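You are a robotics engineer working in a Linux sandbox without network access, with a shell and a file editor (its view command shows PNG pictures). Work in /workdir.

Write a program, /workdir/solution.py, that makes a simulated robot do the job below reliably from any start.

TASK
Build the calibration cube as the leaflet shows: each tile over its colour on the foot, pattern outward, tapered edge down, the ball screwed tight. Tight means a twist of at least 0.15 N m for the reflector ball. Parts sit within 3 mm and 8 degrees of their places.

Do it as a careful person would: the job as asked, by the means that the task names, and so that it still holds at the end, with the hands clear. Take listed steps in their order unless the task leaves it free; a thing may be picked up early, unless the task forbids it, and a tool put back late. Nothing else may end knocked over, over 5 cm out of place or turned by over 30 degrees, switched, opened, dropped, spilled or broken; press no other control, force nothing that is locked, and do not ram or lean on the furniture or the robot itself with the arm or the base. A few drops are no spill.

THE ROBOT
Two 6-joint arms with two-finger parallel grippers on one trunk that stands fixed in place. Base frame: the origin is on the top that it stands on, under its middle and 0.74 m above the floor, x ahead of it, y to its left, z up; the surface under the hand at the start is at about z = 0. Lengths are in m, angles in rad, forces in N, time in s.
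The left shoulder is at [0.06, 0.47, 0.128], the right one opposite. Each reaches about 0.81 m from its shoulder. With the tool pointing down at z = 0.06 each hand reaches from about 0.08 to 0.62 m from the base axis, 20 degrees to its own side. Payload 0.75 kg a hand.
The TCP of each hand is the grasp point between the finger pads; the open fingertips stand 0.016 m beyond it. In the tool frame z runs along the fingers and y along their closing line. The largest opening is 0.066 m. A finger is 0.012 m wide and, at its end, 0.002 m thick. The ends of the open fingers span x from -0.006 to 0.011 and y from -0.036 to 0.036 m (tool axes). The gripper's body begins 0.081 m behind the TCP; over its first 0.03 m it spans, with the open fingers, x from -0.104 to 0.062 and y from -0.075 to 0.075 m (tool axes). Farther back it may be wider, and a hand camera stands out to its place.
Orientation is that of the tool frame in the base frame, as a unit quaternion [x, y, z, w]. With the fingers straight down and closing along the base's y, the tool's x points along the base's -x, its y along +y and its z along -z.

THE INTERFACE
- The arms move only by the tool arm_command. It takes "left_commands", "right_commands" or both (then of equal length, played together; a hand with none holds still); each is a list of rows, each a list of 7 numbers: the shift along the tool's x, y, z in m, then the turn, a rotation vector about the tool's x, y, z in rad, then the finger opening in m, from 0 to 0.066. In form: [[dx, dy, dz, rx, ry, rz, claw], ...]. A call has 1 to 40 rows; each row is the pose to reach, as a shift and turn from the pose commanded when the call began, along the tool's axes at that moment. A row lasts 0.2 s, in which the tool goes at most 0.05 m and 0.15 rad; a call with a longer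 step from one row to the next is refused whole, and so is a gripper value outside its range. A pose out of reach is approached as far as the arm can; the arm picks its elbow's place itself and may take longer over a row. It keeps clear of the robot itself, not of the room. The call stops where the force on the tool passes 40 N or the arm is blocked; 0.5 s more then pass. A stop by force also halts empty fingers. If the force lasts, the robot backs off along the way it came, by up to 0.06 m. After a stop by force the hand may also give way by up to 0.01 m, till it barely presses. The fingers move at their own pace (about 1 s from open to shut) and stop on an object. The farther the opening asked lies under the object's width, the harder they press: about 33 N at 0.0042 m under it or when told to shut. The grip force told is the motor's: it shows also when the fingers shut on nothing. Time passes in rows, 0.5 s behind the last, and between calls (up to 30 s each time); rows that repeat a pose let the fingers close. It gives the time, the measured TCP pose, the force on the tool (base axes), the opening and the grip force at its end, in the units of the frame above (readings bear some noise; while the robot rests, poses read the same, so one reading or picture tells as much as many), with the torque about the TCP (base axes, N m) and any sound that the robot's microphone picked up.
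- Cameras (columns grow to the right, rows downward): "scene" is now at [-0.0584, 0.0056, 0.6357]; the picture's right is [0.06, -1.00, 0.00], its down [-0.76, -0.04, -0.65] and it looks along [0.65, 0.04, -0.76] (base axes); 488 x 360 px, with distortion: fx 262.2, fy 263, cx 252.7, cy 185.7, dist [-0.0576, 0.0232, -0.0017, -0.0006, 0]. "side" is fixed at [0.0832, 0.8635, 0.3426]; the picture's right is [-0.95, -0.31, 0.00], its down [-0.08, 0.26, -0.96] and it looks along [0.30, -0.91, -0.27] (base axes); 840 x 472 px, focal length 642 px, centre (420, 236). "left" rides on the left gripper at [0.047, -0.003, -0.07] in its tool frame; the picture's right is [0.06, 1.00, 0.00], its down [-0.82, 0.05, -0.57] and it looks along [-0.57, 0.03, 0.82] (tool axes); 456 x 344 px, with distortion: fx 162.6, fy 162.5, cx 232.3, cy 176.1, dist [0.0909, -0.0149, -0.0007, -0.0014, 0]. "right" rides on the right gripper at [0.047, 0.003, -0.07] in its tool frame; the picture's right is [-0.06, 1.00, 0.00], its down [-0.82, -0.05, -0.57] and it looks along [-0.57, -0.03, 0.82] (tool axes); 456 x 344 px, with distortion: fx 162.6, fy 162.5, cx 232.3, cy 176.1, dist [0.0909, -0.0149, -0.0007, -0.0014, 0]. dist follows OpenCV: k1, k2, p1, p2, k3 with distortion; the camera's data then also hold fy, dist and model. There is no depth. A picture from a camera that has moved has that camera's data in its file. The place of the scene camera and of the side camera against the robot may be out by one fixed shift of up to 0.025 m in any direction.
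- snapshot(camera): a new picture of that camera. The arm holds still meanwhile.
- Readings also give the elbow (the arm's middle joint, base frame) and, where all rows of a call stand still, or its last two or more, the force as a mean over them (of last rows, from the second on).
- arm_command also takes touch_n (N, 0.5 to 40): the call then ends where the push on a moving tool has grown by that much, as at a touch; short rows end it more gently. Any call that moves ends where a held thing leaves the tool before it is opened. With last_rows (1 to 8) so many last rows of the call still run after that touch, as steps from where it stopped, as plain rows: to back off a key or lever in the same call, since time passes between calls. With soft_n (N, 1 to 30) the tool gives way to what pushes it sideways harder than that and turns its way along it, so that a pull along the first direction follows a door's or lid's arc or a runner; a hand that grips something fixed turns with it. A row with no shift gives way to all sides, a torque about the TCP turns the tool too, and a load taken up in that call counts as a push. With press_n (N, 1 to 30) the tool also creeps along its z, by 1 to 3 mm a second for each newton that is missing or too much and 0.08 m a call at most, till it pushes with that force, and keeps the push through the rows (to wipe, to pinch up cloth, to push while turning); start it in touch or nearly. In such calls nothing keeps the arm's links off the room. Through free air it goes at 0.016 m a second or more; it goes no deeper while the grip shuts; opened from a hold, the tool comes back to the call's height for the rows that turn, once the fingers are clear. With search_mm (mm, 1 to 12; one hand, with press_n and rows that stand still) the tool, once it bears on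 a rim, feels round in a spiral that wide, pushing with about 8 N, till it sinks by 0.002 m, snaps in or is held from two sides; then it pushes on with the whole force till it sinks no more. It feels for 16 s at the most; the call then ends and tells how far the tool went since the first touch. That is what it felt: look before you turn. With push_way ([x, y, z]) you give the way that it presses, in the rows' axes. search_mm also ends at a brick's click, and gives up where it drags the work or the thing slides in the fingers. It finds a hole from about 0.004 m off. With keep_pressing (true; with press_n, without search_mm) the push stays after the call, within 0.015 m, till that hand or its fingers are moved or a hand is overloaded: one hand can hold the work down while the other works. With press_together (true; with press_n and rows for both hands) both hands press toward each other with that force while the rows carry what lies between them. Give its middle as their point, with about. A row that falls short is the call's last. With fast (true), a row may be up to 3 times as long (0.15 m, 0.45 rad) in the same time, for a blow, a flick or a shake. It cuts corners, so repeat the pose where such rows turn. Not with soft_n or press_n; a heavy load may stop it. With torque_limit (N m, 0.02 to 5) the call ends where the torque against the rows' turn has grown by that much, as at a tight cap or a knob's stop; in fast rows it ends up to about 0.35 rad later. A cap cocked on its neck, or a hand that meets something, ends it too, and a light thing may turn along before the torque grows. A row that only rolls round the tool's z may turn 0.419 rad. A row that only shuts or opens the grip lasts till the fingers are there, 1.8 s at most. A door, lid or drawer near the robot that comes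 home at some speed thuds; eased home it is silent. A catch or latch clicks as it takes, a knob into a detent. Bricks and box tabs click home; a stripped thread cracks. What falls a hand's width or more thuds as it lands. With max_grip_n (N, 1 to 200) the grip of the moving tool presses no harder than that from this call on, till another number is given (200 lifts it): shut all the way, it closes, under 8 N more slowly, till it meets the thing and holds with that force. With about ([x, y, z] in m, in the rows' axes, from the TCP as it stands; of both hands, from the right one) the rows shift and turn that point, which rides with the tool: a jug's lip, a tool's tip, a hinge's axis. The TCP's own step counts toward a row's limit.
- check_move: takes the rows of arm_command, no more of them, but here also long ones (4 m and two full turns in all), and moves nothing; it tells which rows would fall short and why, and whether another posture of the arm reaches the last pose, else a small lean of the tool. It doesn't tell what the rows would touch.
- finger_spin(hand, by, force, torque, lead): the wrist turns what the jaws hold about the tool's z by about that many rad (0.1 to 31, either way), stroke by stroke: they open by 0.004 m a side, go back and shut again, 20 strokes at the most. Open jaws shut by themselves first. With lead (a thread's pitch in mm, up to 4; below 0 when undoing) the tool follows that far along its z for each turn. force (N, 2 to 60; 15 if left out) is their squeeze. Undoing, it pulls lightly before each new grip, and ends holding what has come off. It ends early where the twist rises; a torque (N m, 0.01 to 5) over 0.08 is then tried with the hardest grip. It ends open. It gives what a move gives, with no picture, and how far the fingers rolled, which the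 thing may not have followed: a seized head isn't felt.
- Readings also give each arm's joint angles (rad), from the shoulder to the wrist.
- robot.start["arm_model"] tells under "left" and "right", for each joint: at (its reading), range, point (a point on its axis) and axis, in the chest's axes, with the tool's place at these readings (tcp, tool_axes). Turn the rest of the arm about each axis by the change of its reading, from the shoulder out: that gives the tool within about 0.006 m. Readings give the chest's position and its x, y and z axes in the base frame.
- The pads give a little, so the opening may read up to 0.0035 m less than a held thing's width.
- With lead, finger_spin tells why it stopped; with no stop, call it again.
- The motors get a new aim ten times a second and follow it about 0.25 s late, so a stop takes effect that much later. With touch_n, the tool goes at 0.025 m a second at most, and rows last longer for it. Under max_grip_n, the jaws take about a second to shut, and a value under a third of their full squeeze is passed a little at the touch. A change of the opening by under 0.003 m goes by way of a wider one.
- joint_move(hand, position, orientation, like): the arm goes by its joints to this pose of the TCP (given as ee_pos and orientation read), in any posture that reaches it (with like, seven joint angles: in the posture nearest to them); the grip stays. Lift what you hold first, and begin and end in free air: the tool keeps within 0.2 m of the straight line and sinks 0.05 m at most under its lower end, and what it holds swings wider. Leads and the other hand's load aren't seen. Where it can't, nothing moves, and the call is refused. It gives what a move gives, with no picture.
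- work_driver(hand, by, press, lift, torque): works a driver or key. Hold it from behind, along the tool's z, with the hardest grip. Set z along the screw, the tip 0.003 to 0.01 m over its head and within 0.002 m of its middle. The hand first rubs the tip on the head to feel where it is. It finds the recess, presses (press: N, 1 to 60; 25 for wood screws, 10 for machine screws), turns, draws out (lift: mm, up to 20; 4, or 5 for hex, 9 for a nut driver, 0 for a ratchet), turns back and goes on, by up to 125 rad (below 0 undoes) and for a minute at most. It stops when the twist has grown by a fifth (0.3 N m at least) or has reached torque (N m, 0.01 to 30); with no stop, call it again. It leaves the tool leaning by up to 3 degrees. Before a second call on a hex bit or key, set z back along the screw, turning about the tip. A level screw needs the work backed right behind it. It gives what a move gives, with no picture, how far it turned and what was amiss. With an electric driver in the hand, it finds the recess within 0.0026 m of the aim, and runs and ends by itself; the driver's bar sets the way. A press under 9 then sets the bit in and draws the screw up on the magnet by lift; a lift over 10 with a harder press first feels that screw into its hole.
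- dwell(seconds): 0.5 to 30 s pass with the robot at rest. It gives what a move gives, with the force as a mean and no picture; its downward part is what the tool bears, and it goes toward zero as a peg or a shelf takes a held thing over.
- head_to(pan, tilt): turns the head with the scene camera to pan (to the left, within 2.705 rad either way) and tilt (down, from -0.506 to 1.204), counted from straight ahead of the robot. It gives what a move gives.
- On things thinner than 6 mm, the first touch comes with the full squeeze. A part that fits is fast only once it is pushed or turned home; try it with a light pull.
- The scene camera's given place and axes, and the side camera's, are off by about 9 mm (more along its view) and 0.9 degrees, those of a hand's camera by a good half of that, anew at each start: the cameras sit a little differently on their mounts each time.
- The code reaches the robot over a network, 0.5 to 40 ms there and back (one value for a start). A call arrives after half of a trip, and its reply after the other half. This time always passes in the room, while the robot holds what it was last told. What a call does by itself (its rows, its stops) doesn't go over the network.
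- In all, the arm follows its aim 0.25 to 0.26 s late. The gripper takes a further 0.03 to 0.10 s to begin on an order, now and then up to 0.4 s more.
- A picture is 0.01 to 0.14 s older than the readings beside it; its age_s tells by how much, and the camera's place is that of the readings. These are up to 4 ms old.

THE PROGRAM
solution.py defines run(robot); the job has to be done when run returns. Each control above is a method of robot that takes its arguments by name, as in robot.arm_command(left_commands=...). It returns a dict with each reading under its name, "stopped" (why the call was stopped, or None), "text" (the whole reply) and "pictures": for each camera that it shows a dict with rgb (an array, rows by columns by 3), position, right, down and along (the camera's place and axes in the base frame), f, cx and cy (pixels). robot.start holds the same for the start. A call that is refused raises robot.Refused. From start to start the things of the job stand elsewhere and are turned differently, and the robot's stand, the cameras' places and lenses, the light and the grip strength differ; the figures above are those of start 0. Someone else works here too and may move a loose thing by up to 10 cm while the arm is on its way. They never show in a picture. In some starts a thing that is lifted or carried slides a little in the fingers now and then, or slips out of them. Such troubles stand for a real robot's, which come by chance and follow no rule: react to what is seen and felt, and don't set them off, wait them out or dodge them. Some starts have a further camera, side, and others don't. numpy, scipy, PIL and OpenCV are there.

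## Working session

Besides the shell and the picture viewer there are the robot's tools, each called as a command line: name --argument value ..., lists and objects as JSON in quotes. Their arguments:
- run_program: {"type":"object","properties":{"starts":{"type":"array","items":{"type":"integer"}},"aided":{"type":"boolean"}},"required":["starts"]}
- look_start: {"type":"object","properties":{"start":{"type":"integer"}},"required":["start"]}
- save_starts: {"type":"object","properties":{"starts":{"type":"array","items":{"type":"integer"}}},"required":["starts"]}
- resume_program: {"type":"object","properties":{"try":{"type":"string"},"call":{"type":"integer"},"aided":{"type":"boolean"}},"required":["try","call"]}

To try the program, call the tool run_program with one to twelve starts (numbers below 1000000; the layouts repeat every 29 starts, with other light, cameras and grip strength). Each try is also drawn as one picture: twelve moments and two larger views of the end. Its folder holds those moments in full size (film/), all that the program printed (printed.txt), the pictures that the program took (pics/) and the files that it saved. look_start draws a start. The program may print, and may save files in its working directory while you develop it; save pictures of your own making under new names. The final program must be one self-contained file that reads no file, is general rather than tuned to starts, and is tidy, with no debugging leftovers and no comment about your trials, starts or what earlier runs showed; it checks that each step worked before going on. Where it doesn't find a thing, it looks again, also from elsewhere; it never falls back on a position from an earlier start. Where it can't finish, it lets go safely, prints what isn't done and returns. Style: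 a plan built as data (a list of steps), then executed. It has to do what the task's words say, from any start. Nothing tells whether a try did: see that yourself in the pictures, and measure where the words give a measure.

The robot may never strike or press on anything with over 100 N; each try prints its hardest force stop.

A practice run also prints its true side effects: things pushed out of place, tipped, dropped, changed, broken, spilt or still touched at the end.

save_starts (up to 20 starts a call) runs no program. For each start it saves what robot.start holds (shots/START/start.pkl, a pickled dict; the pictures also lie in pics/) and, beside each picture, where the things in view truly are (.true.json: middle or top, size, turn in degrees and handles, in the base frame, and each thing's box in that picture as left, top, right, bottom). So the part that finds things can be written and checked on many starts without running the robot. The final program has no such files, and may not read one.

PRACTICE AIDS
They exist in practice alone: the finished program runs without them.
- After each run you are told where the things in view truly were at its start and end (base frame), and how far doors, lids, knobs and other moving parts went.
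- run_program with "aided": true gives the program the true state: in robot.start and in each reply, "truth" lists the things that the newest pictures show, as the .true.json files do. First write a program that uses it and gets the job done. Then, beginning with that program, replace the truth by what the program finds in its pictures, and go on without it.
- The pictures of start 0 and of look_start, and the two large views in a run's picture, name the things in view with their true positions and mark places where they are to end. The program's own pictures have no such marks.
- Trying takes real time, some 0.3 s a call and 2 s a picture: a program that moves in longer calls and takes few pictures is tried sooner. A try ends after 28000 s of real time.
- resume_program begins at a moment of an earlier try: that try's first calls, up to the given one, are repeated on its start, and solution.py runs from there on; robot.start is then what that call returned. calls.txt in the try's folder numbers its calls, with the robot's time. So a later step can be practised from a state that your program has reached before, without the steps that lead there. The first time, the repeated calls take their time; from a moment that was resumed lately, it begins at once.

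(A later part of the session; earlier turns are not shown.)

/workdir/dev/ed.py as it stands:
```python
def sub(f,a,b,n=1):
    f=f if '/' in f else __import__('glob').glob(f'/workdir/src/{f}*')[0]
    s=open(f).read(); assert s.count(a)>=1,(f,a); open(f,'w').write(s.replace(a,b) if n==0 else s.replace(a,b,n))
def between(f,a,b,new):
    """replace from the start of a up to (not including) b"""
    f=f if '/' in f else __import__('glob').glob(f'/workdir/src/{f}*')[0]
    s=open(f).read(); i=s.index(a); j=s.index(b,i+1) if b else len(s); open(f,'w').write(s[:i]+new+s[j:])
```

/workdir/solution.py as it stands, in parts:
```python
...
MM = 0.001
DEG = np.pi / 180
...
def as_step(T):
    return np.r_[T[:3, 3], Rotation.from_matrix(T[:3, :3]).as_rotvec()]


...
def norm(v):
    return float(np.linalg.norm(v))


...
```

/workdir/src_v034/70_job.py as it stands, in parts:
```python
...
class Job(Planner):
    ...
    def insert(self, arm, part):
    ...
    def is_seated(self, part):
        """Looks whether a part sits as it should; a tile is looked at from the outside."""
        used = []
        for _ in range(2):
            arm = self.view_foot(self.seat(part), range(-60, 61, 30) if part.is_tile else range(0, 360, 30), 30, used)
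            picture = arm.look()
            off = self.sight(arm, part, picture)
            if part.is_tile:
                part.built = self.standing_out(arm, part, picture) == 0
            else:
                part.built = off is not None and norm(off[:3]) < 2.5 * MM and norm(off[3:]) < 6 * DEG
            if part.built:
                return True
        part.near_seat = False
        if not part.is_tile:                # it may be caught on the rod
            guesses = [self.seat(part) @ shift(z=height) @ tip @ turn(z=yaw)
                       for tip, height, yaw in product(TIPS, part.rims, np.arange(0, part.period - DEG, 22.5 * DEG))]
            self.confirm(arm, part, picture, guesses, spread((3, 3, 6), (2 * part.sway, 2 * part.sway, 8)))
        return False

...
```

```bash
cd /workdir; cat src/50_parts.py; cat src/40_arm.py
```

```text
# ---------------------------------------------------------------- the parts and how each is handled

LEANS = np.array([0, -10, -20, 10, -30, -40, 20, 30, -50, 40, -60, 50, 60, 70, 80, 90]) * DEG     # below 0: toward the camera
LEAN_COSTS = [0, 0.25, 1, 1.5, 2.25, 4, 5, 9, 10, 12, 14, 15, 18, 21, 24, 28]


@dataclass(eq=False)
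class Grasp:
    tool: np.ndarray            # in the part's axes
    width: float                # between the fingers when they are shut on it
    opening: float              # of the fingers round it
    cost: float = 0.0
    passing: bool = False       # it only serves to pass the part to the other hand
    failures: int = 0


@dataclass(eq=False)
class Part:
    name: str
    model: list
    seat: np.ndarray            # its place in the foot's axes
    period: float               # it is the same after this turn about its upright axis
    pinch: Grasp                # the grasp to fit it with; its pose is that of the fingertips' lowest corner
    sides: int                  # from how many sides that grasp can be taken
    over: float                 # the height over its seat to which it is carried
    rims: tuple                 # the heights over its seat at which it has to enter something
    rests: list                 # how it can lie on the table, upright first
    spares: tuple = ()          # where it can be pinched when it has fallen over
    guard: float = 0.0          # the height over its seat that the fingertips must keep
    sway: float = 3.0           # by how many degrees it may be found to have swung in the fingers
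    in_frame: bool = False      # the frame, not the foot, sets its place
    pose: np.ndarray = None     # where it lies
    slot: np.ndarray = None     # a tile's place in the holder
    near_seat: bool = False     # it was last known to be over its seat
    built: bool = False

    def __post_init__(self):
        self.skin = skin(self.model)
        self.middle = (self.skin.min(0) + self.skin.max(0)) / 2
        self.is_tile = self.name.endswith("tile")

    def turns(self):
        """The turns that leave it as it is."""
        return [turn(z=yaw) for yaw in np.arange(0, 2 * np.pi - DEG, self.period)]

    def grasps(self, rise=0.0):
        """The grasps to fit it with, the cheapest first."""
        for (lean, cost), side in product(zip(LEANS, LEAN_COSTS), np.pi + np.arange(self.sides) * 2 * np.pi / self.sides):
            pinch = shift(z=rise + (2 * np.cos(lean) + 5 * abs(np.sin(lean))) * MM) @ self.pinch.tool
            yield replace(self.pinch, tool=turn(z=side) @ pinch @ turn(y=lean) @ DOWN @ inv(PAD), cost=cost)

    def lifts(self):
        """Grasps from about above, to take it from where it has fallen."""
        found = []
        for spare, spin, lean, roll in product(self.spares, self.turns(), np.arange(0, 360, 15) * DEG, (STILL, REVERSED)):
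            pads = spin @ spare.tool @ turn(y=lean) @ DOWN @ roll
            slant = tilt_of(self.pose @ pads @ DOWN)
            if slant < 50 * DEG:
                tool = pads @ shift(z=-5 * MM * np.tan(slant)) @ inv(PAD)
                found.append(replace(spare, tool=tool, cost=spare.cost + (slant / (12 * DEG)) ** 2, passing=True))
        return sorted(found, key=lambda grasp: grasp.cost)

    def stands(self, T):
        """Whether a tile with this pose is in the holder."""
        return bool(self.is_tile and T is not None and tilt_of(T) < 0.35 and T[2, 3] < 0.015)

    @property
    def standing(self):
        return self.stands(self.pose)

    def with_holder(self, T):
        return self.model + HOLDER if self.stands(T) else self.model


def make_parts():
    frame = Part("frame", FRAME, shift(z=0.06), QUARTER, Grasp(shift(-0.024, 0, 0.024), 0.0583, WIDE), sides=4,
                 over=0.1, rims=(0.009,), rests=[STILL, shift(z=0.0293) @ turn(y=QUARTER), shift(z=0.056) @ turn(y=np.pi)],
                 spares=(Grasp(shift(0.023, 0, 0.008), 0.0583, WIDE),))
    edges = (Grasp(shift(z=0.025), 0.0423, 0.052), Grasp(shift(z=0.013), 0.0423, 0.052, cost=6),
             *(Grasp(shift(0, y, 0.025) @ turn(x=QUARTER), 0.0493, 0.059, cost=4 + abs(y) / 0.004) for y in (0, -0.008, 0.008)))
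    tiles = [Part(f"{colour} tile", TILES[colour], turn(z=k * QUARTER) @ shift(0.025, 0, 0.066), 2 * np.pi,
                  Grasp(shift(z=0.028), 0.0423, 0.053), sides=2, over=0.078, rims=(0.05,),
                  rests=[shift(z=0.006), *(shift(z=0.002) @ turn(y=angle) for angle in (QUARTER, -QUARTER))],
                  spares=edges, guard=0.056, in_frame=True)
             for k, colour in enumerate(COLOURS)]
    lid = Part("lid", LID, shift(z=0.112), QUARTER, Grasp(shift(z=0.01), 0.0211, 0.036), sides=12,
               over=0.052, rims=(0.0265, 0.004), rests=[STILL, shift(z=0.019) @ turn(y=np.pi)],
               spares=(Grasp(shift(z=0.0075), 0.0583, WIDE),), in_frame=True)
    ball = Part("ball", BALL, shift(z=0.138), 30 * DEG, Grasp(shift(z=0.004), 0.0208, 0.04), sides=12,
                over=0.028, rims=(0.002,), rests=[STILL, shift(z=0.0107) @ turn(y=85 * DEG)], sway=0.5)
    return {part.name: part for part in (frame, *tiles, lid, ball)}


# ---------------------------------------------------------------- the arms

UP = np.array([0.0, 0.0, 1.0])
DOWN = turn(y=np.pi)                    # fingers straight down, camera on the robot's side
WIDE = 0.066
PAD = shift(0.004, 0, 0.014)            # where the fingertips pinch, in the tool frame
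MOUNT = {"left": step(np.r_[np.array([48, -2.7, -70]) * MM, np.array([-28.08, -26.46, 83.6]) * DEG]),
         "right": step(np.r_[np.array([48, 2.7, -70]) * MM, np.array([-26.88, -28.55, 90.18]) * DEG])}
DEAD_BAND = np.array([3.5, 14, -8, 3, 3, 3]) * 1e-3       # of each joint, from its friction (rad)
SHAKE = (2, 1.3, 2.2, 2, 2, 2), (0.32, 0.8, 1.2, 0.8, 0.8, 0.8)    # a glide's first and last shake, in dead bands
JOINTS = [0, 1, 3, 4, 5, 6]
FOLDED = np.array([-0.18, -0.28, 1.83, 0, 1.6, -0.18])      # the left arm's posture out of the way
WRIST = (0, 0, -0.2)
FULL_STRETCH = 0.606                    # from shoulder to wrist; there the elbow locks straight


class Trouble(Exception):
    """A step did not work."""


class NoWay(Trouble):
    """There is no way for a move; nothing was touched."""


class Arm:
    """One arm with its gripper and camera. It learns from its pictures how far its readings are out."""

    def __init__(self, robot, side):
        self.robot, self.side = robot, side
        model = robot.start["arm_model"][side]
        chest = pose(robot.start["chest position"], np.array(robot.start["chest axes"]).T)
        self.zero, self.limits = np.array(model["at"])[JOINTS], np.array(model["range"])[JOINTS]
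        self.points = carry(chest, model["point"])[JOINTS]
        self.axes = np.array(model["axis"])[JOINTS] @ chest[:3, :3].T
        self.axes /= np.linalg.norm(self.axes, axis=1)[:, None]
        self.home = chest @ pose(model["tcp"], Rotation.from_matrix(np.array(model["tool_axes"]).T).as_matrix())
        self.shoulder = self.points[1]
        self.sense = np.sign(self.axes[5] @ self.home[:3, 2])       # of the last joint, about the tool's z
        self.mount = MOUNT[side]
        self.bias = np.zeros(9)         # an offset of each joint, then a shift of the whole arm
        self.doubt = np.diag(np.r_[np.array([0.7, 0.7, 0.7, 2.5, 2.5, 3]) * DEG, np.array([8, 8, 4]) * MM] ** 2)
        self.opening, self.calibrated = WIDE, False
        self.held, self.grasp = None, None
        self.parked = FOLDED * [np.sign(self.shoulder[1]), 1, 1, 1, 1, np.sign(self.shoulder[1])]
        self.note(robot.start)
        self.aim, self.slack = self.joints, 6.0

    def forward(self, joints):
        """The tool's pose as the motors read it, and its Jacobian."""
        T, points, axes = np.eye(4), [], []
        for point, axis, angle in zip(self.points, self.axes, joints - self.zero):
            points.append(T[:3, :3] @ point + T[:3, 3])
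            axes.append(T[:3, :3] @ axis)
            spin = cv2.Rodrigues(axis * angle)[0]
            T = T @ pose(point - spin @ point, spin)
        T = T @ self.home
        return T, np.vstack([np.cross(axes, T[:3, 3] - points).T, np.transpose(axes)])

    def tool_at(self, joints):
        return shift(*self.bias[6:]) @ self.forward(joints + self.bias[:6])[0]

    @property
    def tool(self):
        return self.tool_at(self.joints)

    @property
    def camera(self):
        return self.tool @ self.mount

    @property
    def is_parked(self):
        return norm(self.aim - self.parked) < 0.01

    @property
    def hold(self):
        """The pose of the held part in the tool frame."""
        return inv(self.grasp.tool)

    @hold.setter
    def hold(self, T):
        self.grasp = replace(self.grasp, tool=inv(T))

    @property
    def has_lost(self):
        return self.held is not None and self.width < self.grasp.width - 0.008

    def learn(self, tool):
        """Takes in a sighting of the tool's true pose (a Kalman filter)."""
        self.doubt = self.doubt + np.diag(np.r_[np.full(6, 0.03 * DEG), np.full(3, 0.4 * MM)] ** 2)
        slopes = np.c_[self.forward(self.joints + self.bias[:6])[1], np.eye(6)[:, :3]]
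        gain = self.doubt @ slopes.T @ np.linalg.inv(slopes @ self.doubt @ slopes.T + np.diag(spread(0.25, 0.12) ** 2))
        self.bias = self.bias + gain @ gap(self.tool, tool)
        self.doubt = self.doubt - gain @ slopes @ self.doubt

    def solve(self, read, joints):
        """Joint angles near the given ones at which the motors read this pose, or None."""
        for _ in range(25):
            T, jacobian = self.forward(joints)
            miss = gap(T, read)
            if norm(miss) < 1e-6:
                return joints
            change = np.linalg.solve(jacobian.T @ jacobian + 1e-6 * np.eye(6), jacobian.T @ miss)
            joints = joints + change / max(1, 2 * np.abs(change).max())
        return None

    def posture(self, tool, near=None):
        """Elbow-up joint angles that truly give this tool pose, or None."""
        tool = shift(*-self.bias[6:]) @ tool
        wrist = carry(tool, WRIST) - self.shoulder
        if not 0.15 < norm(wrist) < FULL_STRETCH - 0.003:
            return None
        if near is None:
            was = carry(self.home, WRIST) - self.shoulder
            swing = wrap(np.arctan2(wrist[1], wrist[0]) - np.arctan2(was[1], was[0])) * np.sign(self.axes[0, 2])
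            seed = np.array([self.zero[0] + swing, 0.2, 1.4, 0, 1.5, 0])
            seed[5] = as_step(inv(self.forward(seed)[0]) @ tool)[3:] @ self.home[:3, :3].T @ self.axes[5]
        joints = self.solve(tool, seed if near is None else near + self.bias[:6])
        if joints is None:
            return None
        joints = joints - self.bias[:6]
        if near is None:
            joints[3:] = wrap(joints[3:] * [1, -1, 1] + [np.pi, 0, np.pi] if wrap(joints[4]) < 0 else joints[3:])
        inside = (joints > self.limits[:, 0] + 0.02) & (joints < self.limits[:, 1] - 0.02)
        return joints if inside.all() and abs(joints[3]) < 2.7 and joints[4] > 0.15 else None

    def line(self, joints, target):
        """Postures along a straight line of the tool, or None."""
        start = self.tool_at(joints)
        way = gap(start, target)
        count = int(max(norm(way[:3]) / 0.02, norm(way[3:]) / 0.2)) + 1
        path = []
        for part in np.outer(np.arange(1, count + 1) / count, way):
            joints = self.posture(nudged(start, part), joints)
            if joints is None:
                return None
            path.append(joints)
        return path

    def strain(self, joints):
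        """How near a posture is to the arm's limits: 0 if it is far from them, infinite if it leaves no room to move."""
        stretch = norm(carry(self.forward(joints)[0], WRIST) - self.shoulder)
        if stretch > FULL_STRETCH - 0.007:
            return np.inf
        over = [(stretch - 0.55) / 0.022, (stretch - 0.59) / 0.0015, (0.22 - stretch) / 0.03, (abs(joints[5]) - 2.3) / 0.25,
                (abs(joints[3]) - 1.2) / 0.3, (0.6 - joints[4]) / 0.2, (joints[4] - 1.9) / 0.12]
        return float((np.maximum(over, 0) ** 2).sum())

    def drawn_back(self, tool, inward, upward):
        """A tool pose moved toward the shoulder and up."""
        way = (self.shoulder - tool[:3, 3])[:2]
        return shift(*way / norm(way) * inward, upward) @ tool

    def ways_out(self, joints):
        """Ever safer ways to leave a posture: at once, upward, and upward and then folded."""
        tool = self.tool_at(joints)
        lines = (self.line(joints, self.drawn_back(tool, pull, max(0.23 - tool[2, 3], 0.02))) for pull in (0, 0.03, 0.06, 0.1))
        up = next((line for line in lines if line and self.strain(line[-1]) < np.inf), [])[::-3][::-1]
        return [[], up, [*up, np.r_[joints[0], FOLDED[1:5], joints[5]]]]

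    def shape(self, joints):
        """Points on the hand and on what it holds."""
        points = hand_skin(self.grasp.width if self.held else self.opening)
        if self.held:
            points = np.vstack([points, carry(self.hold, self.held.skin)])
        return carry(self.tool_at(joints), points)

    def bulk(self):
        """The hand and what it holds, as a scene."""
        hand = PALM + finger_model(self.grasp.width if self.held else self.opening), self.tool
        return [hand, (self.held.model, self.tool @ self.hold)] if self.held else [hand]

    def note(self, reply):
        side = self.side
        read = pose(reply[side + "_ee_pos"], Rotation.from_quat(reply[side + "_orientation"]).as_matrix())
        joints = np.array(reply[side + "_joint angles"])[JOINTS]
        solved = self.solve(read, joints)
        self.joints = joints if solved is None else solved
        self.width, self.reply = reply[side + "_width"], reply

    def command(self, rows, aim, **options):
        """One call of the arm that is to end at this aim; tells why it stopped, if it did."""
        rows = [[*map(float, row), self.opening] for row in rows]
        self.note(self.robot.arm_command(**{self.side + "_commands": rows}, **options))
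        stopped = self.reply["stopped"] or ("short of its aim" if "out of reach" in self.reply["text"] else None)
        if stopped:
            self.aim, self.slack = self.joints, 6.0
        else:
            self.aim, self.slack = aim, min(self.slack + 0.05 + (np.abs(aim - self.aim)[:5].max() / 0.15) ** 2, 6.0)
        if self.has_lost:
            raise Trouble(f"the {self.held.name} slipped out of the fingers")
        return stopped

    def send(self, path, **options):
        """Runs the aim through these postures, one a row."""
        for first in range(0, len(path), 40):
            part, origin = path[first:first + 40], inv(self.forward(self.aim)[0])
            stopped = self.command([as_step(origin @ self.forward(joints)[0]) for joints in part], part[-1], **options)
            if stopped:
                raise (Trouble if self.reply["stopped"] else NoWay)(f"the {self.side} arm was {stopped}")

    def roll(self, angle, pace=0.4, rest=0, **options):
        """Turns the tool about its own axis by less than half a turn, and then keeps still for some rows."""
        count = int(abs(angle) / pace) + 1
        rows = [(0, 0, 0, 0, 0, angle * min(k / count, 1)) for k in range(1, count + rest + 1)]
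        return self.command(rows, self.aim + np.eye(6)[5] * angle * self.sense, **options)

    def follow(self, postures, pace=0.03, **options):
        """Moves through the postures, by at most `pace` a row."""
        path = []
        for start, end in zip([self.aim, *postures], postures):
            speed = self.forward((start + end) / 2)[1] @ (end - start)
            count = int(max(norm(speed[:3]) / pace, norm(speed[3:]) / 0.11, np.abs(end - start).max() / 0.11)) + 1
            path += list(np.linspace(start, end, count + 1)[1:])
        self.send(path, **options)

    def way_to(self, target, start=None):
        path = self.line(self.aim if start is None else start, target)
        if path is None:
            raise Trouble(f"the {self.side} arm cannot reach {target[:3, 3].round(3)}")
        return path

    def go(self, target, **options):
        """Moves the tool along a straight line."""
        self.follow(self.way_to(target), **options)

    def glide(self, target, free=True, back=UP):
        """Moves a short way precisely: a fading shake of the aim keeps the joints from sticking.

        In free air it always comes from the side `back`, so that friction acts the same way each time. What is
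        then left between the aim and the joints is sag, and the aim is corrected for it.
        """
        start, rise = self.aim, []
        if free and gap(target, self.tool_at(self.aim))[:3] @ back < 0.006:
            rise = self.way_to(shift(*0.014 * back) @ target)
            start, rise = self.way_to(shift(*0.01 * back) @ target, rise[-1])[-1], rise + 2 * rise[-1:]
        postures = np.array([start, *self.way_to(target, start)])
        count = max(12, 5 * len(postures) - 5)
        shares = np.r_[np.arange(1, count + 1) / count, np.ones(4)] * (len(postures) - 1)
        path = np.transpose([np.interp(shares, range(len(postures)), joint) for joint in postures.T])
        path += np.linspace(*SHAKE, len(path)) * DEAD_BAND * (-1) ** np.arange(len(path))[::-1, None]
        self.send([*rise, *path, postures[-1]])
        if free:
            self.slack = self.slack / (self.slack + 1)
            self.aim = self.aim + self.slack * (self.joints - self.aim)

    def grip(self, opening, **options):
        self.opening = float(np.clip(opening, 0, WIDE))
        self.send([self.aim], **options)

    def look(self):
        picture = Picture(self.robot.snapshot(camera=self.side)["pictures"][self.side])
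        picture.cover(*self.fingers())
        if self.held:
            picture.cover(self.held.model, inv(self.mount) @ self.hold)
        return picture

    def fingers(self):
        """The fingers as the hand's camera sees them."""
        return finger_model(round(self.width, 4)), inv(self.mount)

    def find_mount(self, pictures):
        """Finds where the camera sits on the hand from how it sees the open fingers."""
        fingers, mount = self.fingers()[0], MOUNT[self.side]
        result = fit(lambda x: [(picture, [(fingers, inv(mount @ step(x)))], 1) for picture in pictures],
                     spread((4, 4, 6), 0.5), (40, 25, 14, 7, 3))
        if sum(result.agreeing) > 0.6 * sum(result.expected):
            self.mount = mount @ step(result.x)
```

```bash
cd /workdir; cat src/10_geometry.py src/20_edges.py src/25_search.py
```

```text
from contextlib import suppress
from dataclasses import dataclass, replace
from functools import lru_cache
from itertools import product

import cv2
import numpy as np
from scipy.spatial import ConvexHull
from scipy.spatial.transform import Rotation

MM = 0.001
DEG = np.pi / 180
QUARTER = np.pi / 2
STILL = np.eye(4)


# ---------------------------------------------------------------- poses (4 x 4 matrices)

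def pose(place=(0, 0, 0), axes=np.eye(3)):
    T = np.eye(4)
    T[:3, :3], T[:3, 3] = axes, place
    return T


def step(v):
    """The pose of a shift and a rotation vector."""
    return pose(v[:3], cv2.Rodrigues(np.array(v[3:6], float))[0])


def as_step(T):
    return np.r_[T[:3, 3], Rotation.from_matrix(T[:3, :3]).as_rotvec()]


def shift(x=0.0, y=0.0, z=0.0):
    return pose((x, y, z))


def turn(x=0.0, y=0.0, z=0.0):
    return step((0, 0, 0, x, y, z))


def inv(T):
    return pose(-T[:3, :3].T @ T[:3, 3], T[:3, :3].T)


def carry(T, points):
    return np.asarray(points) @ T[:3, :3].T + T[:3, 3]


def gap(start, end):
    """The shift and the turn, both in the base's axes, from one pose to another."""
    return np.r_[end[:3, 3] - start[:3, 3], cv2.Rodrigues(end[:3, :3] @ start[:3, :3].T)[0].ravel()]


def nudged(T, v):
    """The pose after a shift and a turn on the spot, both in the base's axes."""
    return pose(T[:3, 3] + v[:3], turn(*v[3:6])[:3, :3] @ T[:3, :3])


REVERSED = turn(z=np.pi)


def yaw_of(T):
    return np.arctan2(T[1, 0] - T[0, 1], T[0, 0] + T[1, 1])


def tilt_of(T):
    return np.arccos(np.clip(T[2, 2], -1, 1))


def upright(T):
    """The pose set flat on the table."""
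    return shift(*T[:2, 3]) @ turn(z=yaw_of(T))


def wrap(angle, period=2 * np.pi):
    return (angle + period / 2) % period - period / 2


def spread(place, angle):
    """Standard deviations of a step, from mm and degrees (one number or three of each)."""
    return np.r_[np.ones(3) * place * MM, np.ones(3) * angle * DEG]


def norm(v):
    return float(np.linalg.norm(v))


def is_near(T, other, place, angle):
    """Whether two poses are within so many mm and degrees of each other."""
    return norm(gap(T, other) / spread(place, angle)) < 1


# ---------------------------------------------------------------- pictures and model fitting

PAINT = {"wood": (200, 170, 118), "white": (195, 197, 197), "black": (45, 45, 47),
         "red": (185, 55, 52), "green": (55, 138, 74), "blue": (56, 88, 168),
         "yellow": (205, 168, 35), "holder": (170, 125, 85), "holder's top": (190, 152, 105),
         "ball": (150, 160, 175)}


def has_wood_hue(rgb):
    hue = rgb / (rgb.sum(-1, keepdims=True) + 1) - np.divide(PAINT["wood"], sum(PAINT["wood"]))
    return np.linalg.norm(hue, axis=-1) < 0.06


class Picture:
    """A camera's picture, freed of lens distortion and enlarged twice."""

    def __init__(self, data):
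        raw = np.asarray(data["rgb"], np.float32)
        lens = np.array([[data["f"], 0, data["cx"]], [0, data.get("fy", data["f"]), data["cy"]], [0, 0, 1]])
        self.f, self.centre = 2 * data["f"], np.array([2 * data["cx"] + 0.5, 2 * data["cy"] + 0.5])
        ideal = np.array([[self.f, 0, self.centre[0]], [0, self.f, self.centre[1]], [0, 0, 1]])
        height, width = raw.shape[:2]
        u, v = cv2.initUndistortRectifyMap(lens, np.array(data.get("dist", np.zeros(5)), float), None, ideal,
                                           (2 * width, 2 * height), cv2.CV_32FC1)
        self.rgb = cv2.remap(raw, u, v, cv2.INTER_CUBIC, borderMode=cv2.BORDER_REPLICATE).clip(0, 255)
        self.valid = (u > 1) & (u < width - 2) & (v > 1) & (v < height - 2)
        axes = np.array([data["right"], data["down"], data["along"]], float).T
        self.stated = pose(data["position"], Rotation.from_matrix(axes).as_matrix())
        self.wood, self.open = wood_of(self), self.valid.astype(np.float32)

    def project(self, points):
        return self.centre + self.f * points[..., :2] / np.maximum(points[..., 2:], 1e-3)

    def rays(self, pixels):
        flat = (np.asarray(pixels, float) - self.centre) / self.f
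        return np.concatenate([flat, np.ones_like(flat[..., :1])], -1)

    def shows(self, pixels):
        u, v = np.round(pixels).astype(int).T
        height, width = self.valid.shape
        return (u >= 0) & (u < width) & (v >= 0) & (v < height) & self.valid[v.clip(0, height - 1), u.clip(0, width - 1)]

    def sample(self, pixels):
        return cv2.remap(self.rgb, pixels.astype(np.float32), None, cv2.INTER_LINEAR, borderMode=cv2.BORDER_REPLICATE)

    def paints(self, pixels):
        """The colours at these pixels, freed of the light's cast."""
        return self.sample(pixels) / self.wood * PAINT["wood"]

    def cover(self, model, T):
        """Leaves out of all searching what this model, posed in the camera, hides."""
        for solid in model:
            pixels = self.project(carry(T, solid.corners)).clip(-5000, 5000)
            cv2.fillConvexPoly(self.open, cv2.convexHull(pixels.astype(np.int32)), 0)


class Solid:
    """A convex piece of a model. Without a paint it only hides what lies behind it."""

    def __init__(self, corners, paint=None, traced=True):
        self.corners, self.paint, self.traced = np.array(corners, float), paint, traced and paint is not None
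        planes = ConvexHull(self.corners).equations
        self.planes = planes[np.unique(planes.round(6), axis=0, return_index=True)[1]]
        self.middle = self.corners.mean(0)
        self.radius = np.linalg.norm(self.corners - self.middle, axis=1).max()

    def moved(self, T):
        return Solid(carry(T, self.corners), self.paint, self.traced)


def cast(scene, rays):
    """Depth and colour of the first solid along each ray; a scene lists (model, pose in the camera)."""
    depth = np.full(len(rays), np.inf)
    colour = np.tile(np.array(PAINT["wood"], float), (len(rays), 1))
    length = np.linalg.norm(rays, axis=1)
    for model, T in scene:
        eye, ways = inv(T)[:3, 3], rays @ T[:3, :3]
        for solid in model:
            to = solid.middle - eye
            near = np.flatnonzero(to @ to - (ways @ to / length) ** 2 < solid.radius ** 2)
            if not len(near):
                continue
            slope = ways[near] @ solid.planes[:, :3].T
            at = -(solid.planes[:, :3] @ eye + solid.planes[:, 3]) / np.where(slope == 0, 1e-12, slope)
            enter, leave = np.where(slope < 0, at, 0).max(1), np.where(slope >= 0, at, np.inf).min(1)
            hit = (enter < leave) & (enter < depth[near])
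            depth[near[hit]] = enter[hit]
            colour[near[hit]] = PAINT.get(solid.paint, np.nan)
    return depth, colour


def outline(picture, model, T, spacing):
    """Points along the outlines of a model's solids, with their outward normals in the picture."""
    points, normals, colours = [np.zeros((0, 3))], [np.zeros((0, 2))], [np.zeros((0, 3))]
    for solid in model:
        seen = carry(T, solid.corners)
        if not solid.traced or seen[:, 2].min() < 5 * MM:
            continue
        pixels = picture.project(seen)
        ring = cv2.convexHull(pixels.astype(np.float32), returnPoints=False).ravel()
        for a, b in zip(ring, np.roll(ring, -1)):
            side = pixels[b] - pixels[a]
            length = np.hypot(*side)
            if length < 1.5:
                continue
            count = min(max(int(length / spacing), 1), 200)
            share = (np.arange(count)[:, None] + 0.5) / count
            share = share * seen[a, 2] / (share * seen[a, 2] + (1 - share) * seen[b, 2])
            points.append(solid.corners[a] + share * (solid.corners[b] - solid.corners[a]))
            normals.append(np.tile([side[1] / length, -side[0] / length], (count, 1)))
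            colours.append(np.tile(PAINT[solid.paint], (count, 1)))
    return np.vstack(points), np.vstack(normals), np.vstack(colours)


def trace(picture, scene, index, reach, spacing=4.0):
    """Looks for the visible edges of one model of a scene, up to `reach` pixels from where they should be.

    Gives the model's points, the normals, each edge's place along its normal, and whether it was found.
    """
    model, T = scene[index]
    points, normals, own = outline(picture, model, T, spacing)
    seen = carry(T, points)
    pixels = picture.project(seen)
    keep = picture.shows(pixels - 4 * normals) & picture.shows(pixels + 4 * normals)
    points, normals, own, seen, pixels = (a[keep] for a in (points, normals, own, seen, pixels))
    if not len(points):
        return points, normals, np.zeros(0), np.zeros(0, bool)
    along = normals[:, ::-1] * [1, -1]
    probes = [pixels + a * normals + b * along for a, b in ((-0.3, 0), (-3, 0), (0.6, 0), (3.5, 0), (2, 2.5), (2, -2.5))]
    depth, colour = cast(scene, picture.rays(np.vstack(probes)))
    depth, colour = depth.reshape(6, -1), colour.reshape(6, -1, 3)
    beyond = picture.paints((pixels + (reach + 3) * normals)[None])[0]
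    off_table = np.isinf(depth[2]) & ~has_wood_hue(beyond) & (np.linalg.norm(beyond - own, axis=1) > 50)
    contrast = np.where(off_table[:, None], beyond, colour[2]) - own
    keep = ((colour[:2] == own).all((0, 2)) & (colour[3:] == colour[2]).all((0, 2))
            & (depth[2] > seen[:, 2] - 1.5 * MM) & (np.linalg.norm(contrast, axis=1) > 50))
    points, normals, pixels, along, contrast = (a[keep] for a in (points, normals, pixels, along, contrast))
    if not len(points):
        return points, normals, np.zeros(0), np.zeros(0, bool)
    offsets = np.arange(-reach - 3, reach + 4)
    line = pixels[:, None] + offsets[:, None] * normals[:, None]
    profile = sum(picture.sample(line + b * along[:, None]) for b in (-1.5, 0, 1.5)) / 3
    size = np.linalg.norm(contrast, axis=1)
    profile = np.einsum("ijk,ik->ij", profile, contrast / size[:, None])
    rise = profile[:, 4:] + profile[:, 3:-1] - profile[:, 1:-3] - profile[:, :-4]
    offsets, rows = offsets[2:-2], np.arange(len(points))
    peaks = (rise[:, 1:-1] >= rise[:, :-2]) & (rise[:, 1:-1] > rise[:, 2:])
    merit = peaks * np.minimum(rise[:, 1:-1], size[:, None]) / (1 + (offsets[1:-1] / reach) ** 2)
    best = merit.argmax(1) + 1
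    before, top, after = rise[rows, best - 1], rise[rows, best], rise[rows, best + 1]
    found = peaks[rows, best - 1] & (top > 0.16 * size)
    fine = offsets[best] + 0.5 * (after - before) / np.maximum(2 * top - before - after, 1e-6)
    return points, normals, np.einsum("ij,ij->i", pixels, normals) + np.where(found, fine, 0), found


@dataclass
class Fit:
    """The parameters that fit best, and for each fitted model how many of its edge points agree."""
    x: np.ndarray
    agreeing: list
    expected: list

    def share(self, k=0):
        return self.agreeing[k] / max(self.expected[k], 1)

    def merit(self):
        """The first model's share, taken as less where few points were to be seen."""
        return self.agreeing[0] / (self.expected[0] + 20)

    def good(self, k=0, share=0.7, points=25):
        return self.share(k) >= share and self.agreeing[k] >= points


def fit(views, prior, reaches=(14, 7, 3), start=None):
    """Fits parameters x, of standard deviations `prior` about zero, so that models lie on their edges.

    views(x) lists (picture, scene, number of leading models of that scene that are fitted).
    """
    x = np.zeros(len(prior)) if start is None else np.array(start, float)
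    prior = np.r_[prior, 0.3]
    x = np.r_[x, 0.0]                   # the last parameter is the blur's spread of bright over dark, in pixels
    for reach in reaches:
        edges = [(v, k, *trace(picture, scene, k, reach, 4.0 if reach < 10 else 6.0))
                 for v, (picture, scene, count) in enumerate(views(x[:-1])) for k in range(count)]
        found = np.concatenate([edge[5] for edge in edges])

        def misses(x):
            shown = views(x[:-1])
            return np.concatenate([np.einsum("ij,ij->i", shown[v][0].project(carry(shown[v][1][k][1], points)), normals) - at
                                   for v, k, points, normals, at, _ in edges]) + x[-1]

        slopes = np.array([misses(x + d) - misses(x) for d in np.diag(prior * 1e-3)]).T * 1e3
        for scale in np.geomspace(max(reach * 0.7, 1.2), max(reach * 0.2, 0.7), 6):
            miss = misses(x)
            weight = found / (1 + (miss / scale) ** 2) ** 2 / scale ** 2
            certainty = slopes.T @ (slopes * weight[:, None]) + np.eye(len(x))
            x = x - prior * np.linalg.solve(certainty, slopes.T @ (weight * miss) + x / prior)
    agree = np.split(found & (np.abs(misses(x)) < 1.3), np.cumsum([len(edge[5]) for edge in edges])[:-1])
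    return Fit(x[:-1], [int(points.sum()) for points in agree], [len(points) for points in agree])


# ---------------------------------------------------------------- searching a whole picture

TONES = np.array([[1, 0, -1], [0.6, -1.2, 0.6], [0.2, 0.2, 0.2]], np.float32).T


def wood_of(picture):
    """The colour that the table has in this picture."""
    rgb = picture.rgb[::4, ::4][picture.valid[::4, ::4]]
    red, green, blue = rgb.T
    wooden = (red > 70) & (green < red) & (green > 0.7 * red) & (blue < 0.85 * green) & (blue > 0.45 * green)
    return np.median(rgb[wooden], axis=0) if wooden.any() else np.array(PAINT["wood"], np.float32)


def unlikeness(picture, scenes, corners):
    """By how much the hues and shades of each scene differ from the picture's, within the outline of some points."""
    ring = cv2.convexHull(picture.project(corners).clip(0, 1000).astype(np.int32))
    left, top, width, height = cv2.boundingRect(ring)
    pixels = np.stack(np.meshgrid(np.arange(left - 3, left + width + 3), np.arange(top - 3, top + height + 3)), -1)
    inside = cv2.fillConvexPoly(np.zeros(pixels.shape[:2], np.uint8), ring - pixels[0, 0].astype(np.int32), 1) > 0

    def features(rgb):
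        light = rgb[inside].sum(1, keepdims=True) + 30
        return np.c_[rgb[inside] / light @ TONES[:, :2], 0.5 * light / light.mean()]

    seen = features(picture.paints(pixels))
    drawn = (np.nan_to_num(cast(scene, picture.rays(pixels).reshape(-1, 3))[1], nan=100) for scene in scenes)
    return np.array([norm(features(cv2.GaussianBlur(colour.reshape(*inside.shape, 3), (0, 0), 1.5)) - seen)
                     for colour in drawn]) / np.sqrt(inside.sum())


def discount(picture, model, T):
    """Leaves out of all searching where a model, posed in the camera, shows as it should."""
    corners = picture.project(carry(T, np.vstack([solid.corners for solid in model])))
    (left, top), (right, bottom) = np.clip([corners.min(0), corners.max(0)], 0, picture.valid.shape[::-1]).astype(int)
    pixels = np.stack(np.meshgrid(np.arange(left, right), np.arange(top, bottom)), -1)
    if not pixels.size:
        return
    depth, drawn = cast([(model, T)], picture.rays(pixels).reshape(-1, 3))
    seen = picture.paints(pixels)
    drawn, near = drawn.reshape(seen.shape), np.ones((7, 7))
    low, high = cv2.erode(np.nan_to_num(drawn, nan=0), near), cv2.dilate(np.nan_to_num(drawn, nan=255), near)
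    shade = np.clip(seen.sum(2) / high.sum(2), 0.6, 1)[..., None]
    usual = ((seen > shade * low - 30) & (seen < shade * high + 45)).all(2)
    picture.open[top:bottom, left:right] *= ~(usual & np.isfinite(depth).reshape(usual.shape))


def match(picture, camera, model, poses, reach):
    """Slides renderings of a model over the table, up to `reach` from each pose; gives (likeness, pose) of each."""
    eye, view, wood = camera[:3, 3], inv(camera), np.array(PAINT["wood"], np.float32)
    corners = np.vstack([solid.corners for solid in model if solid.paint])
    size = np.ptp(corners, axis=0).max()
    cell, anchor = size / 28, carry(poses[0], (corners.min(0) + corners.max(0)) / 2)
    ways = np.array([carry(T, corners) for T in poses]) - eye
    if ways[..., 2].max() > -0.02 or norm(anchor - eye) > 2.6 * (eye[2] - anchor[2]):
        return []
    shadow = eye + ways * (anchor[2] - eye[2]) / ways[..., 2:] - anchor
    half, slide = int(np.abs(shadow).max() / cell) + 4, int(reach / cell) + 1
    ticks = np.arange(-half - slide, half + slide + 1) * cell
    rays = carry(view, anchor + np.stack(np.broadcast_arrays(ticks[:, None], ticks, 0.0), -1))
    pixels = picture.project(rays)
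    shown = cv2.remap(picture.open, pixels.astype(np.float32), None, cv2.INTER_NEAREST)[..., None]
    seen = cv2.GaussianBlur(((picture.paints(pixels) - wood) * shown).astype(np.float32) @ TONES, (0, 0), 0.8)
    energy = (seen ** 2).sum(2)
    if (energy > 50 ** 2).sum() < 20:
        return []
    rays = rays[slide:-slide, slide:-slide]
    blur = np.hypot(0.8, 1.6 * norm(anchor - eye) / picture.f / cell)
    found = []
    for T in poses:
        colour = cast([(model, view @ T)], (rays / rays[..., 2:]).reshape(-1, 3))[1].reshape(rays.shape).astype(np.float32)
        drawn = np.nan_to_num(colour - wood) @ TONES
        around = cv2.dilate(drawn.any(2).astype(np.float32), np.ones((7, 7))) * ~np.isnan(colour[..., 0])
        drawn = cv2.GaussianBlur(drawn, (0, 0), blur)
        likeness = 2 * cv2.matchTemplate(seen, drawn, cv2.TM_CCORR) / (
            (drawn ** 2).sum() + cv2.matchTemplate(energy, around, cv2.TM_CCORR) + 1)
        x, y = np.unravel_index(likeness.argmax(), likeness.shape)
        found.append((float(likeness[x, y]), shift((x - slide) * cell, (y - slide) * cell) @ T))
    return found


def search(picture, camera, model, rests, period, centre, reach, allowed=lambda T: True):
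    """Where a model lies on the table within `reach` of a place: (likeness, pose), the likeliest first."""
    count = int(reach / (0.125 * camera[2, 3])) + 1
    ticks = (2 * np.arange(count) + 1 - count) * reach / count
    middle = np.mean([solid.middle for solid in model], axis=0)
    found = []
    for x, y, rest in product(ticks + centre[0], ticks + centre[1], rests):
        rest = shift(*-carry(rest, middle)[:2]) @ rest
        poses = [shift(x, y) @ turn(z=yaw) @ rest for yaw in np.arange(0, period - DEG, 18 * DEG)]
        found += sorted(match(picture, camera, model, poses, reach / count), key=lambda f: -f[0])[:2]
    kept = []
    for _, T in sorted((f for f in found if allowed(f[1])), key=lambda f: -f[0])[:8]:
        at = shift(*carry(T, middle))
        poses = [at @ turn(z=yaw * DEG) @ inv(at) @ T for yaw in (0, -4, 4, -8, 8, -12, 12)]
        likeness, T = max(match(picture, camera, model, poses, 0.012), key=lambda f: f[0], default=(0, T))
        if not any(is_near(T, other, 10, 15) for _, other in kept):
            kept.append((likeness, T))
    return sorted(kept, key=lambda f: -f[0])
```

```bash
cd /workdir; cat src/30_models.py; cat dev/mk.sh; cat dev/dbg.py; ls runs | tail -8
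```

```text
# ---------------------------------------------------------------- shapes (sizes in mm)

def box(x, y, z, paint=None, traced=True):
    return Solid(np.array(list(product(x, y, z))) * MM, paint, traced)


def cylinder(radius, z, paint=None, sides=24):
    around = np.arange(sides) * 2 * np.pi / sides
    return Solid(np.array([(radius * np.cos(a), radius * np.sin(a), c) for a in around for c in z]) * MM, paint)


def joined(*solids, paint=None):
    return Solid(np.vstack([solid.corners for solid in solids]), paint)


COLOURS = ("blue", "yellow", "red", "green")        # anticlockwise round the foot, from its x axis


def foot_model():
    top, ink = 14, (14, 14.02)
    model = [box((-65, 65), (-65, 65), (top - 0.02, top), "white", traced=False),
             box((-64.9, 64.9), (-64.9, 64.9), (0, top - 0.1)), cylinder(20, (top, 19)), cylinder(14, (19, 60)),
             box((-8, 8), (-8, 8), (60, 69)), cylinder(3.3, (69, 139), sides=8)]
    for k, colour in enumerate(COLOURS):
        model.append(box((39, 59.8), (-26, 26), ink, colour).moved(turn(z=k * QUARTER)))
    for x, y, side in product((-46.8, 46.8), (-46.8, 46.8), (-13, 13)):
        model.append(box((x, x + side), (y, y + side), ink, "black"))
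    return model


def frame_model():
    post = [((22.1, 29.3), (22.1, 29.3)), ((27.3, 29.3), (18.6, 22.1)), ((18.6, 22.1), (27.3, 29.3)),
            ((20.7, 22.7), (18.6, 22.1)), ((18.6, 22.1), (20.7, 22.7))]
    quarter = [box(x, y, (6, 56), "black") for x, y in post] + [box((8.4, 29.3), (-29.3, 29.3), (0, 6), "black")]
    return [solid.moved(turn(z=k * QUARTER)) for k in range(4) for solid in quarter]


def lid_model():
    return [box((-29.3, 29.3), (-29.3, 29.3), (4, 9), "black"), box((-19.7, 19.7), (-19.7, 19.7), (0, 4), "black"),
            cylinder(11, (9, 19), "black")]


def ball_model():
    k = np.arange(200) + 0.5
    up, around = 1 - k / 100, k * np.pi * (3 - np.sqrt(5))
    globe = np.c_[np.sqrt(1 - up ** 2) * np.cos(around), np.sqrt(1 - up ** 2) * np.sin(around), up]
    return [Solid((globe * 12.6 + [0, 0, 25.5]) * MM, "ball"),
            joined(cylinder(10.9, (0.4, 11)), cylinder(5, (0, 14)), paint="black")]


def tile_model(colour):
    """A tile standing on its tapered edge, with its pattern toward +x."""
    return [joined(box((-2, 2), (-21.5, 21.5), (2.3, 50)), box((-0.8, 0.8), (-20.4, 20.4), (0, 1)), paint=colour),
            box((2, 2.02), (-18.1, 18.1), (3.4, 39.6), "white"), box((2.02, 2.04), (-14.8, 14.8), (6.7, 36.3), "black"),
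            box((2.04, 2.06), (-10.5, 10.5), (11, 32))]


@lru_cache(maxsize=32)
def finger_model(opening):
    """The ends of the two fingers in the tool frame, with the rest of them as mere cover."""
    ends = np.array([(8.92, -0.1, 16), (-0.89, -0.1, 16), (8.92, 1.68, 16), (-0.89, 1.68, 16)])
    roots = np.array([(15.1, 2.9, -14), (-11.68, 2.9, -14), (15.1, 14.45, -14), (-11.68, 14.45, -14)])
    link = np.array([(x, y, z) for x, z in ((17, -30), (34, -45), (2, -45), (27, -58)) for y in (6, 30)])
    pieces = [(np.r_[ends, roots], "black"), (np.r_[roots + [0, 0, 0.1], ends + 2.2 * (roots - ends)], None), (link, None)]
    return [Solid((corners * MM + [0, opening / 2, 0]) * [1, side, 1], paint) for side in (-1, 1) for corners, paint in pieces]


FOOT, FRAME, LID, BALL = foot_model(), frame_model(), lid_model(), ball_model()
TILES = {colour: tile_model(colour) for colour in COLOURS}
UPENDED = shift(z=0.05) @ turn(x=np.pi)     # a tile end for end
OVERTURNED = shift(z=0.013) @ turn(y=np.pi)     # the lid with its plate in the same place
PITCH = 0.066                           # from one slot of the tiles' holder to the next
HOLDER = [box((side * 2.3, side * 22), (-36, 36), z, paint, traced=False)       # round one tile
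          for side in (-1, 1) for z, paint in (((-6, 11.9), "holder"), ((11.9, 12), "holder's top"))]
LEAFLET = [joined(box((0, 30), (-210, 210), (0, 0.1)), box((26, 30), (-210, 210), (49.9, 50)), paint="white"),
           joined(box((26, 193), (-209, 209), (0, 50)), box((137, 140), (-210, 210), (264, 265)))]
PALM = [box((-104, 65), (-78, 78), (-160, -81)), box((25, 72), (-25, 25), (-95, -50)), cylinder(50, (-250, -160), sides=8)]
TRUNK = [cylinder(58, (0, 50), sides=12), cylinder(42, (50, 130), sides=12),
         joined(cylinder(32, (110, 120), sides=8), cylinder(28, (400, 410), sides=8).moved(shift(-0.12)))]
WALL = [box((0, 100), (-900, 900), (0, 900))]
ARM_BASE = [cylinder(115, (0, 22), sides=12), cylinder(82, (22, 180), sides=12)]


# ---------------------------------------------------------------- room between things

def skin(model, spacing=0.01):
    """Points all over the surface of a model."""
    points = []
    for solid in model:
        for a, b, c in solid.corners[ConvexHull(solid.corners).simplices]:
            n = int(max(norm(b - a), norm(c - b), norm(a - c)) / spacing) + 1
            points += [a + (i * (b - a) + j * (c - a)) / n for i in range(n + 1) for j in range(n + 1 - i)]
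    points = np.array(points)
    return points[np.unique((points / spacing * 2).round(), axis=0, return_index=True)[1]]


@lru_cache(maxsize=16)
def hand_skin(opening):
    fingers = finger_model(opening)
    return np.vstack([skin(PALM, 0.02), skin(fingers), *(solid.corners for solid in fingers)])


def clearances(points, scene, enough=0.03):
    """How near the points come to each model of a scene, and to the table; `enough` at the most."""
    found = []
    for model, T in scene:
        local, least = carry(inv(T), points), enough
        corners = np.vstack([solid.corners for solid in model])
        local = local[((local > corners.min(0) - enough) & (local < corners.max(0) + enough)).all(1)]
        for solid in model if len(local) else ():
            least = min(least, (local @ solid.planes[:, :3].T + solid.planes[:, 3]).max(1).min())
        found.append(least)
    return np.array([*found, min(points[:, 2].min(), enough)])
#!/bin/bash
# build solution.py from src + debug helpers + an experiment
cd /workdir; cat src/[1-9]*.py dev/dbg.py "$@" > solution.py; python3 -m py_compile solution.py

import pickle as _pk, time as _time, traceback as _tb
np.set_printoptions(precision=1, suppress=True, linewidth=250)
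_S=dict(n=0,calls=0,name='',truth={},clock=0,job=None); _LOG=open('log.txt','w',buffering=1)
def log(*a): print(f"[{_S['calls']:4d} {_S['clock']:5.0f}]",*a,file=_LOG)
def mmdeg(v): return np.r_[v[:3]*1000,np.degrees(v[3:6])]
def pp(T): return None if T is None else mmdeg(as_step(T))
class _Robot:
    def __init__(s,r): s._r=r; s.start=r.start; s.Refused=r.Refused; s.seen(r.start)
    def seen(s,r):
        for t in r.get('truth') or []:
            old=_S['truth'].get(t['name']); _S['truth'][t['name']]=t
            if old is None or norm(np.array(old['centre'])-t['centre'])>.0025 or abs(old['tilt']-t['tilt'])>3: log('      TRUTH',t['name'],t['centre'],'yaw',t['yaw'],'tilt',t['tilt'])
            else: _S['truth'][t['name']]=old
    def __getattr__(s,name):
        def call(**k):
            r=getattr(s._r,name)(**k); _S['calls']+=1; _S['clock']=r.get('clock',_S['clock']); s.seen(r)
            heard=[l for l in r['text'].split('\n') if 'heard' in l or 'sound' in l]
            heard+=[l for l in r['text'].split('\n') if 'out of reach' in l]
            if r.get('stopped') or heard: log('   !!',name,r.get('stopped'),heard)
            if name=='snapshot':
                p=dict(r['pictures'][k['camera']]); _S['n']+=1; _S['name']=f"s{_S['n']:03d}"
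                cv2.imwrite(_S['name']+'.jpg',np.asarray(p.pop('rgb'))[...,::-1],[cv2.IMWRITE_JPEG_QUALITY,97,cv2.IMWRITE_JPEG_SAMPLING_FACTOR,cv2.IMWRITE_JPEG_SAMPLING_FACTOR_444])
                _pk.dump(dict(pic=p,truth=r.get('truth'),state=_state(_S['job']),camera=k['camera'],calls=_S['calls']),open(_S['name']+'.pkl','wb'))
            return r
        return call
def _state(J):
    A=lambda a:{k:(v.name if k=='held' and v else vars(v) if k=='grasp' and v else v) for k,v in vars(a).items() if k not in('robot','reply')}
    names={id(m):n for n,m in dict(WALL=WALL,TRUNK=TRUNK,ARM_BASE=ARM_BASE,LEAFLET=LEAFLET,HOLDER=HOLDER).items()}
    return dict(arms=[A(a) for a in J.arms],parts={n:dict(pose=p.pose,slot=p.slot,near_seat=p.near_seat,built=p.built,seat=p.seat) for n,p in J.parts.items()},table=J.table,foot=J.foot,play=J.play,eye=J.eye,fixtures=[(names[id(m)],T) for m,T in J.fixtures])
def _restore(J,st):
    J.table=st.get('table') or (np.array([-.05,-.55]),np.array([.62,.55])); J.foot,J.play,J.eye=st['foot'],st['play'],st['eye']; J.fixtures=[(globals()[n],T) for n,T in st['fixtures']]
    for n,d in st['parts'].items(): vars(J.parts[n]).update(d)
    for a,d in zip(J.arms,st['arms']): vars(a).update(d); a.held=J.parts.get(d['held']); a.grasp=Grasp(**d['grasp']) if d.get('grasp') else None
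def overlay(pic,scene,count):
    im=(255*(pic.rgb[...,::-1]/255)**0.7).astype(np.uint8)
    for k in range(count):
        P,n,at,ok=trace(pic,scene,k,3)
        uv=pic.project(carry(scene[k][1],P)); m=np.abs((uv*n).sum(1)-at)
        for p,o,e in zip(uv,ok,m):
            cv2.circle(im,tuple(int(round(c*16)) for c in p),14,(0,255,0) if o and e<1.3 else (0,0,255) if not o else (255,0,255),-1,cv2.LINE_AA,4)
    cv2.imwrite('o'+_S['name'][1:]+'.jpg',im,[1,80])
_fit=fit; _Q=[0]
def fit(views,prior,*a,**k):
    r=_fit(views,prior,*a,**k)
    if not _Q[0]:
        overlay(*views(r.x)[-1])
        log('     fit',_S['name'],*[f'{a}/{b}' for a,b in zip(r.agreeing,r.expected)],*[mmdeg(r.x[i:i+6]) for i in range(0,len(r.x)-5,6)])
    return r
_measure=World.measure
def measure(s,arm,part,picture,guesses,*a,**k):
    _Q[0]=1
    try: share,T=_measure(s,arm,part,picture,guesses,*a,**k)
    finally: _Q[0]=0
    if T is not None:
        v=inv(arm.camera); overlay(picture,[(part.with_holder(T)+s.beside(arm,part),v@T),arm.fingers(),*((m,v@p) for m,p in s.cube()+s.loose(part))],1)
    log('     measure',_S['name'],part.name,len(guesses),round(share,2),*([] if T is None else [mmdeg(gap(guesses[0],T)),'mid',carry(T,part.middle)*1000,'tilt',round(tilt_of(T)/DEG)]))
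    return share,T
World.measure=measure
def _hook(cls,name,after=None,before=None):
    f=getattr(cls,name)
    def g(s,*a,**k):
        if before: log(name,*before(s,*a,**k))
        try: r=f(s,*a,**k)
        except Trouble as e: log('  TROUBLE in',name,e); raise
        if after: log(' ',name,*after(r,s,*a,**k))
        return r
    setattr(cls,name,g); return f,g
def _F(a): r=a.reply; return ['F',r[a.side+'_wrist_force'],'Mz',r[a.side+'_torque'][2],'w',round(a.width*1000,1)]
_hook(Job,'bring',lambda r,s,arm,spin,h,nudge=(0,0),free=True:[round(h*1000,1),'' if free else 'guided','seen',mmdeg(r),*_F(arm)])
_G=lambda g:g and ['passing'*g.passing,'cost',round(g.cost,1),pp(g.tool),'lean',round(tilt_of(g.tool@inv(DOWN))/DEG)]
_hook(Job,'choose',lambda r,s,p:[p.name,r[0].side,*_G(r[1]),'slant',round(tilt_of(p.pose@r[1].tool@DOWN)/DEG)])
_hook(Job,'candidates',lambda r,s,p,*a,**k:[p.name,*[f'{carry(T,p.middle)*1000}t{tilt_of(T)/DEG:.0f}' for T in r[:4]]])
_hook(Job,'find_foot',lambda r,s,*a:[pp(r)])
_hook(Job,'best_meeting',lambda r,s,a,p,g:[pp(r),*_G(g)])
_hook(Job,'way_round',lambda r,s,*a:[r and pp(r[0])])
_hook(Job,'identify',lambda r,s,*a:[r])
_hook(Job,'check_hold',lambda r,s,a:[r,pp(a.grasp.tool)])
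_hook(Job,'hand_over',lambda r,s,a:[r.side])
_hook(Job,'set_down',lambda r,s,a:[])
_hook(Job,'calibrate',lambda r,s,a:[a.side,'bias',a.bias[:6]/DEG,a.bias[6:]*1000,'foot',pp(s.foot)])
_hook(Job,'settle',lambda r,s,a,T:[mmdeg(as_step(inv(T)@a.tool))])
_hook(Job,'take',lambda r,s,a,p,g:[p.name,*_F(a)])
_hook(Job,'standing_out',lambda r,s,*a:[r])
_hook(Job,'is_seated',lambda r,s,p:[p.name,r])
_hook(Job,'follow_ball',lambda r,s,a,p:[round(p.seat[2,3]*1000,1),'foot',pp(s.foot)])
_hook(Job,'travel',lambda r,s,a,q:[a.side,np.round(a.aim/DEG)])
_hook(Job,'recover',None,lambda s:[])
_hook(Arm,'roll',lambda r,a,ang,*x,**k:[round(ang,2),'J6',round(a.joints[5],3),'lag',round((a.aim[5]-a.joints[5])*1000),'z',round(a.tool[2,3]*1000,1),*_F(a)])
def _step(k,title,action):
    def go(J,*a):
        log('=====',k,title); _pk.dump(dict(state=_state(J),calls=_S['calls']),open(f'step{k}_{_S["calls"]}.pkl','wb')); return action(J,*a)
    return go
PLAN[:]=[(t,_step(k,t,f),*a) for k,(t,f,*a) in enumerate(PLAN)]
_init=Job.__init__
RESUME=None
def _new(s,robot):
    _init(s,robot); _S['job']=s
    if RESUME: 
        _restore(s,RESUME)
        for a in s.arms: a.note(robot.start)
Job.__init__=_new
_run=run
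def run(robot):
    try: _run(_Robot(robot))
    except Exception: log(_tb.format_exc()); raise
    log('END cpu',_time.process_time())
033_start58
033_start64
034_start55
034_start58
034_start59
034_start60
034_start61
034_start66
```

```bash
cd /workdir; python3 - <<'E'
import sys; sys.path.insert(0,'dev')
from ed import *
sub('70',"part.built = off is not None and norm(off[:3]) < 2.5 * MM and norm(off[3:]) < 6 * DEG","part.built = off is not None and norm(off[:3]) < 2.5 * MM and norm((off + as_step(self.play))[3:]) < 5 * DEG")
E
grep -n "part.built = off" src/70_job.py
cat src/[1-9]*.py > solution.py; python3 -m py_compile solution.py; python3 -m pyflakes solution.py 2>&1 | head; awk 'length>140' solution.py | wc -l
python3 - <<'E'
import re,ast
s=open('/workdir/solution.py').read()
t=ast.parse(s)
names=set()
for n in ast.walk(t):
    if isinstance(n,(ast.FunctionDef,ast.ClassDef)): names.add(n.name)
for n in t.body:
    if isinstance(n,ast.Assign):
        for x in ast.walk(n.targets[0]):
            if isinstance(x,ast.Name): names.add(x.id)
print([n for n in names if len(re.findall(r'\b'+n+r'\b',s))<2])
E
rm -rf src_v035; cp -r src src_v035
```

```text
428:                part.built = off is not None and norm(off[:3]) < 2.5 * MM and norm((off + as_step(self.play))[3:]) < 5 * DEG
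python3.13: No module named pyflakes
1
['__post_init__', 'run']
```

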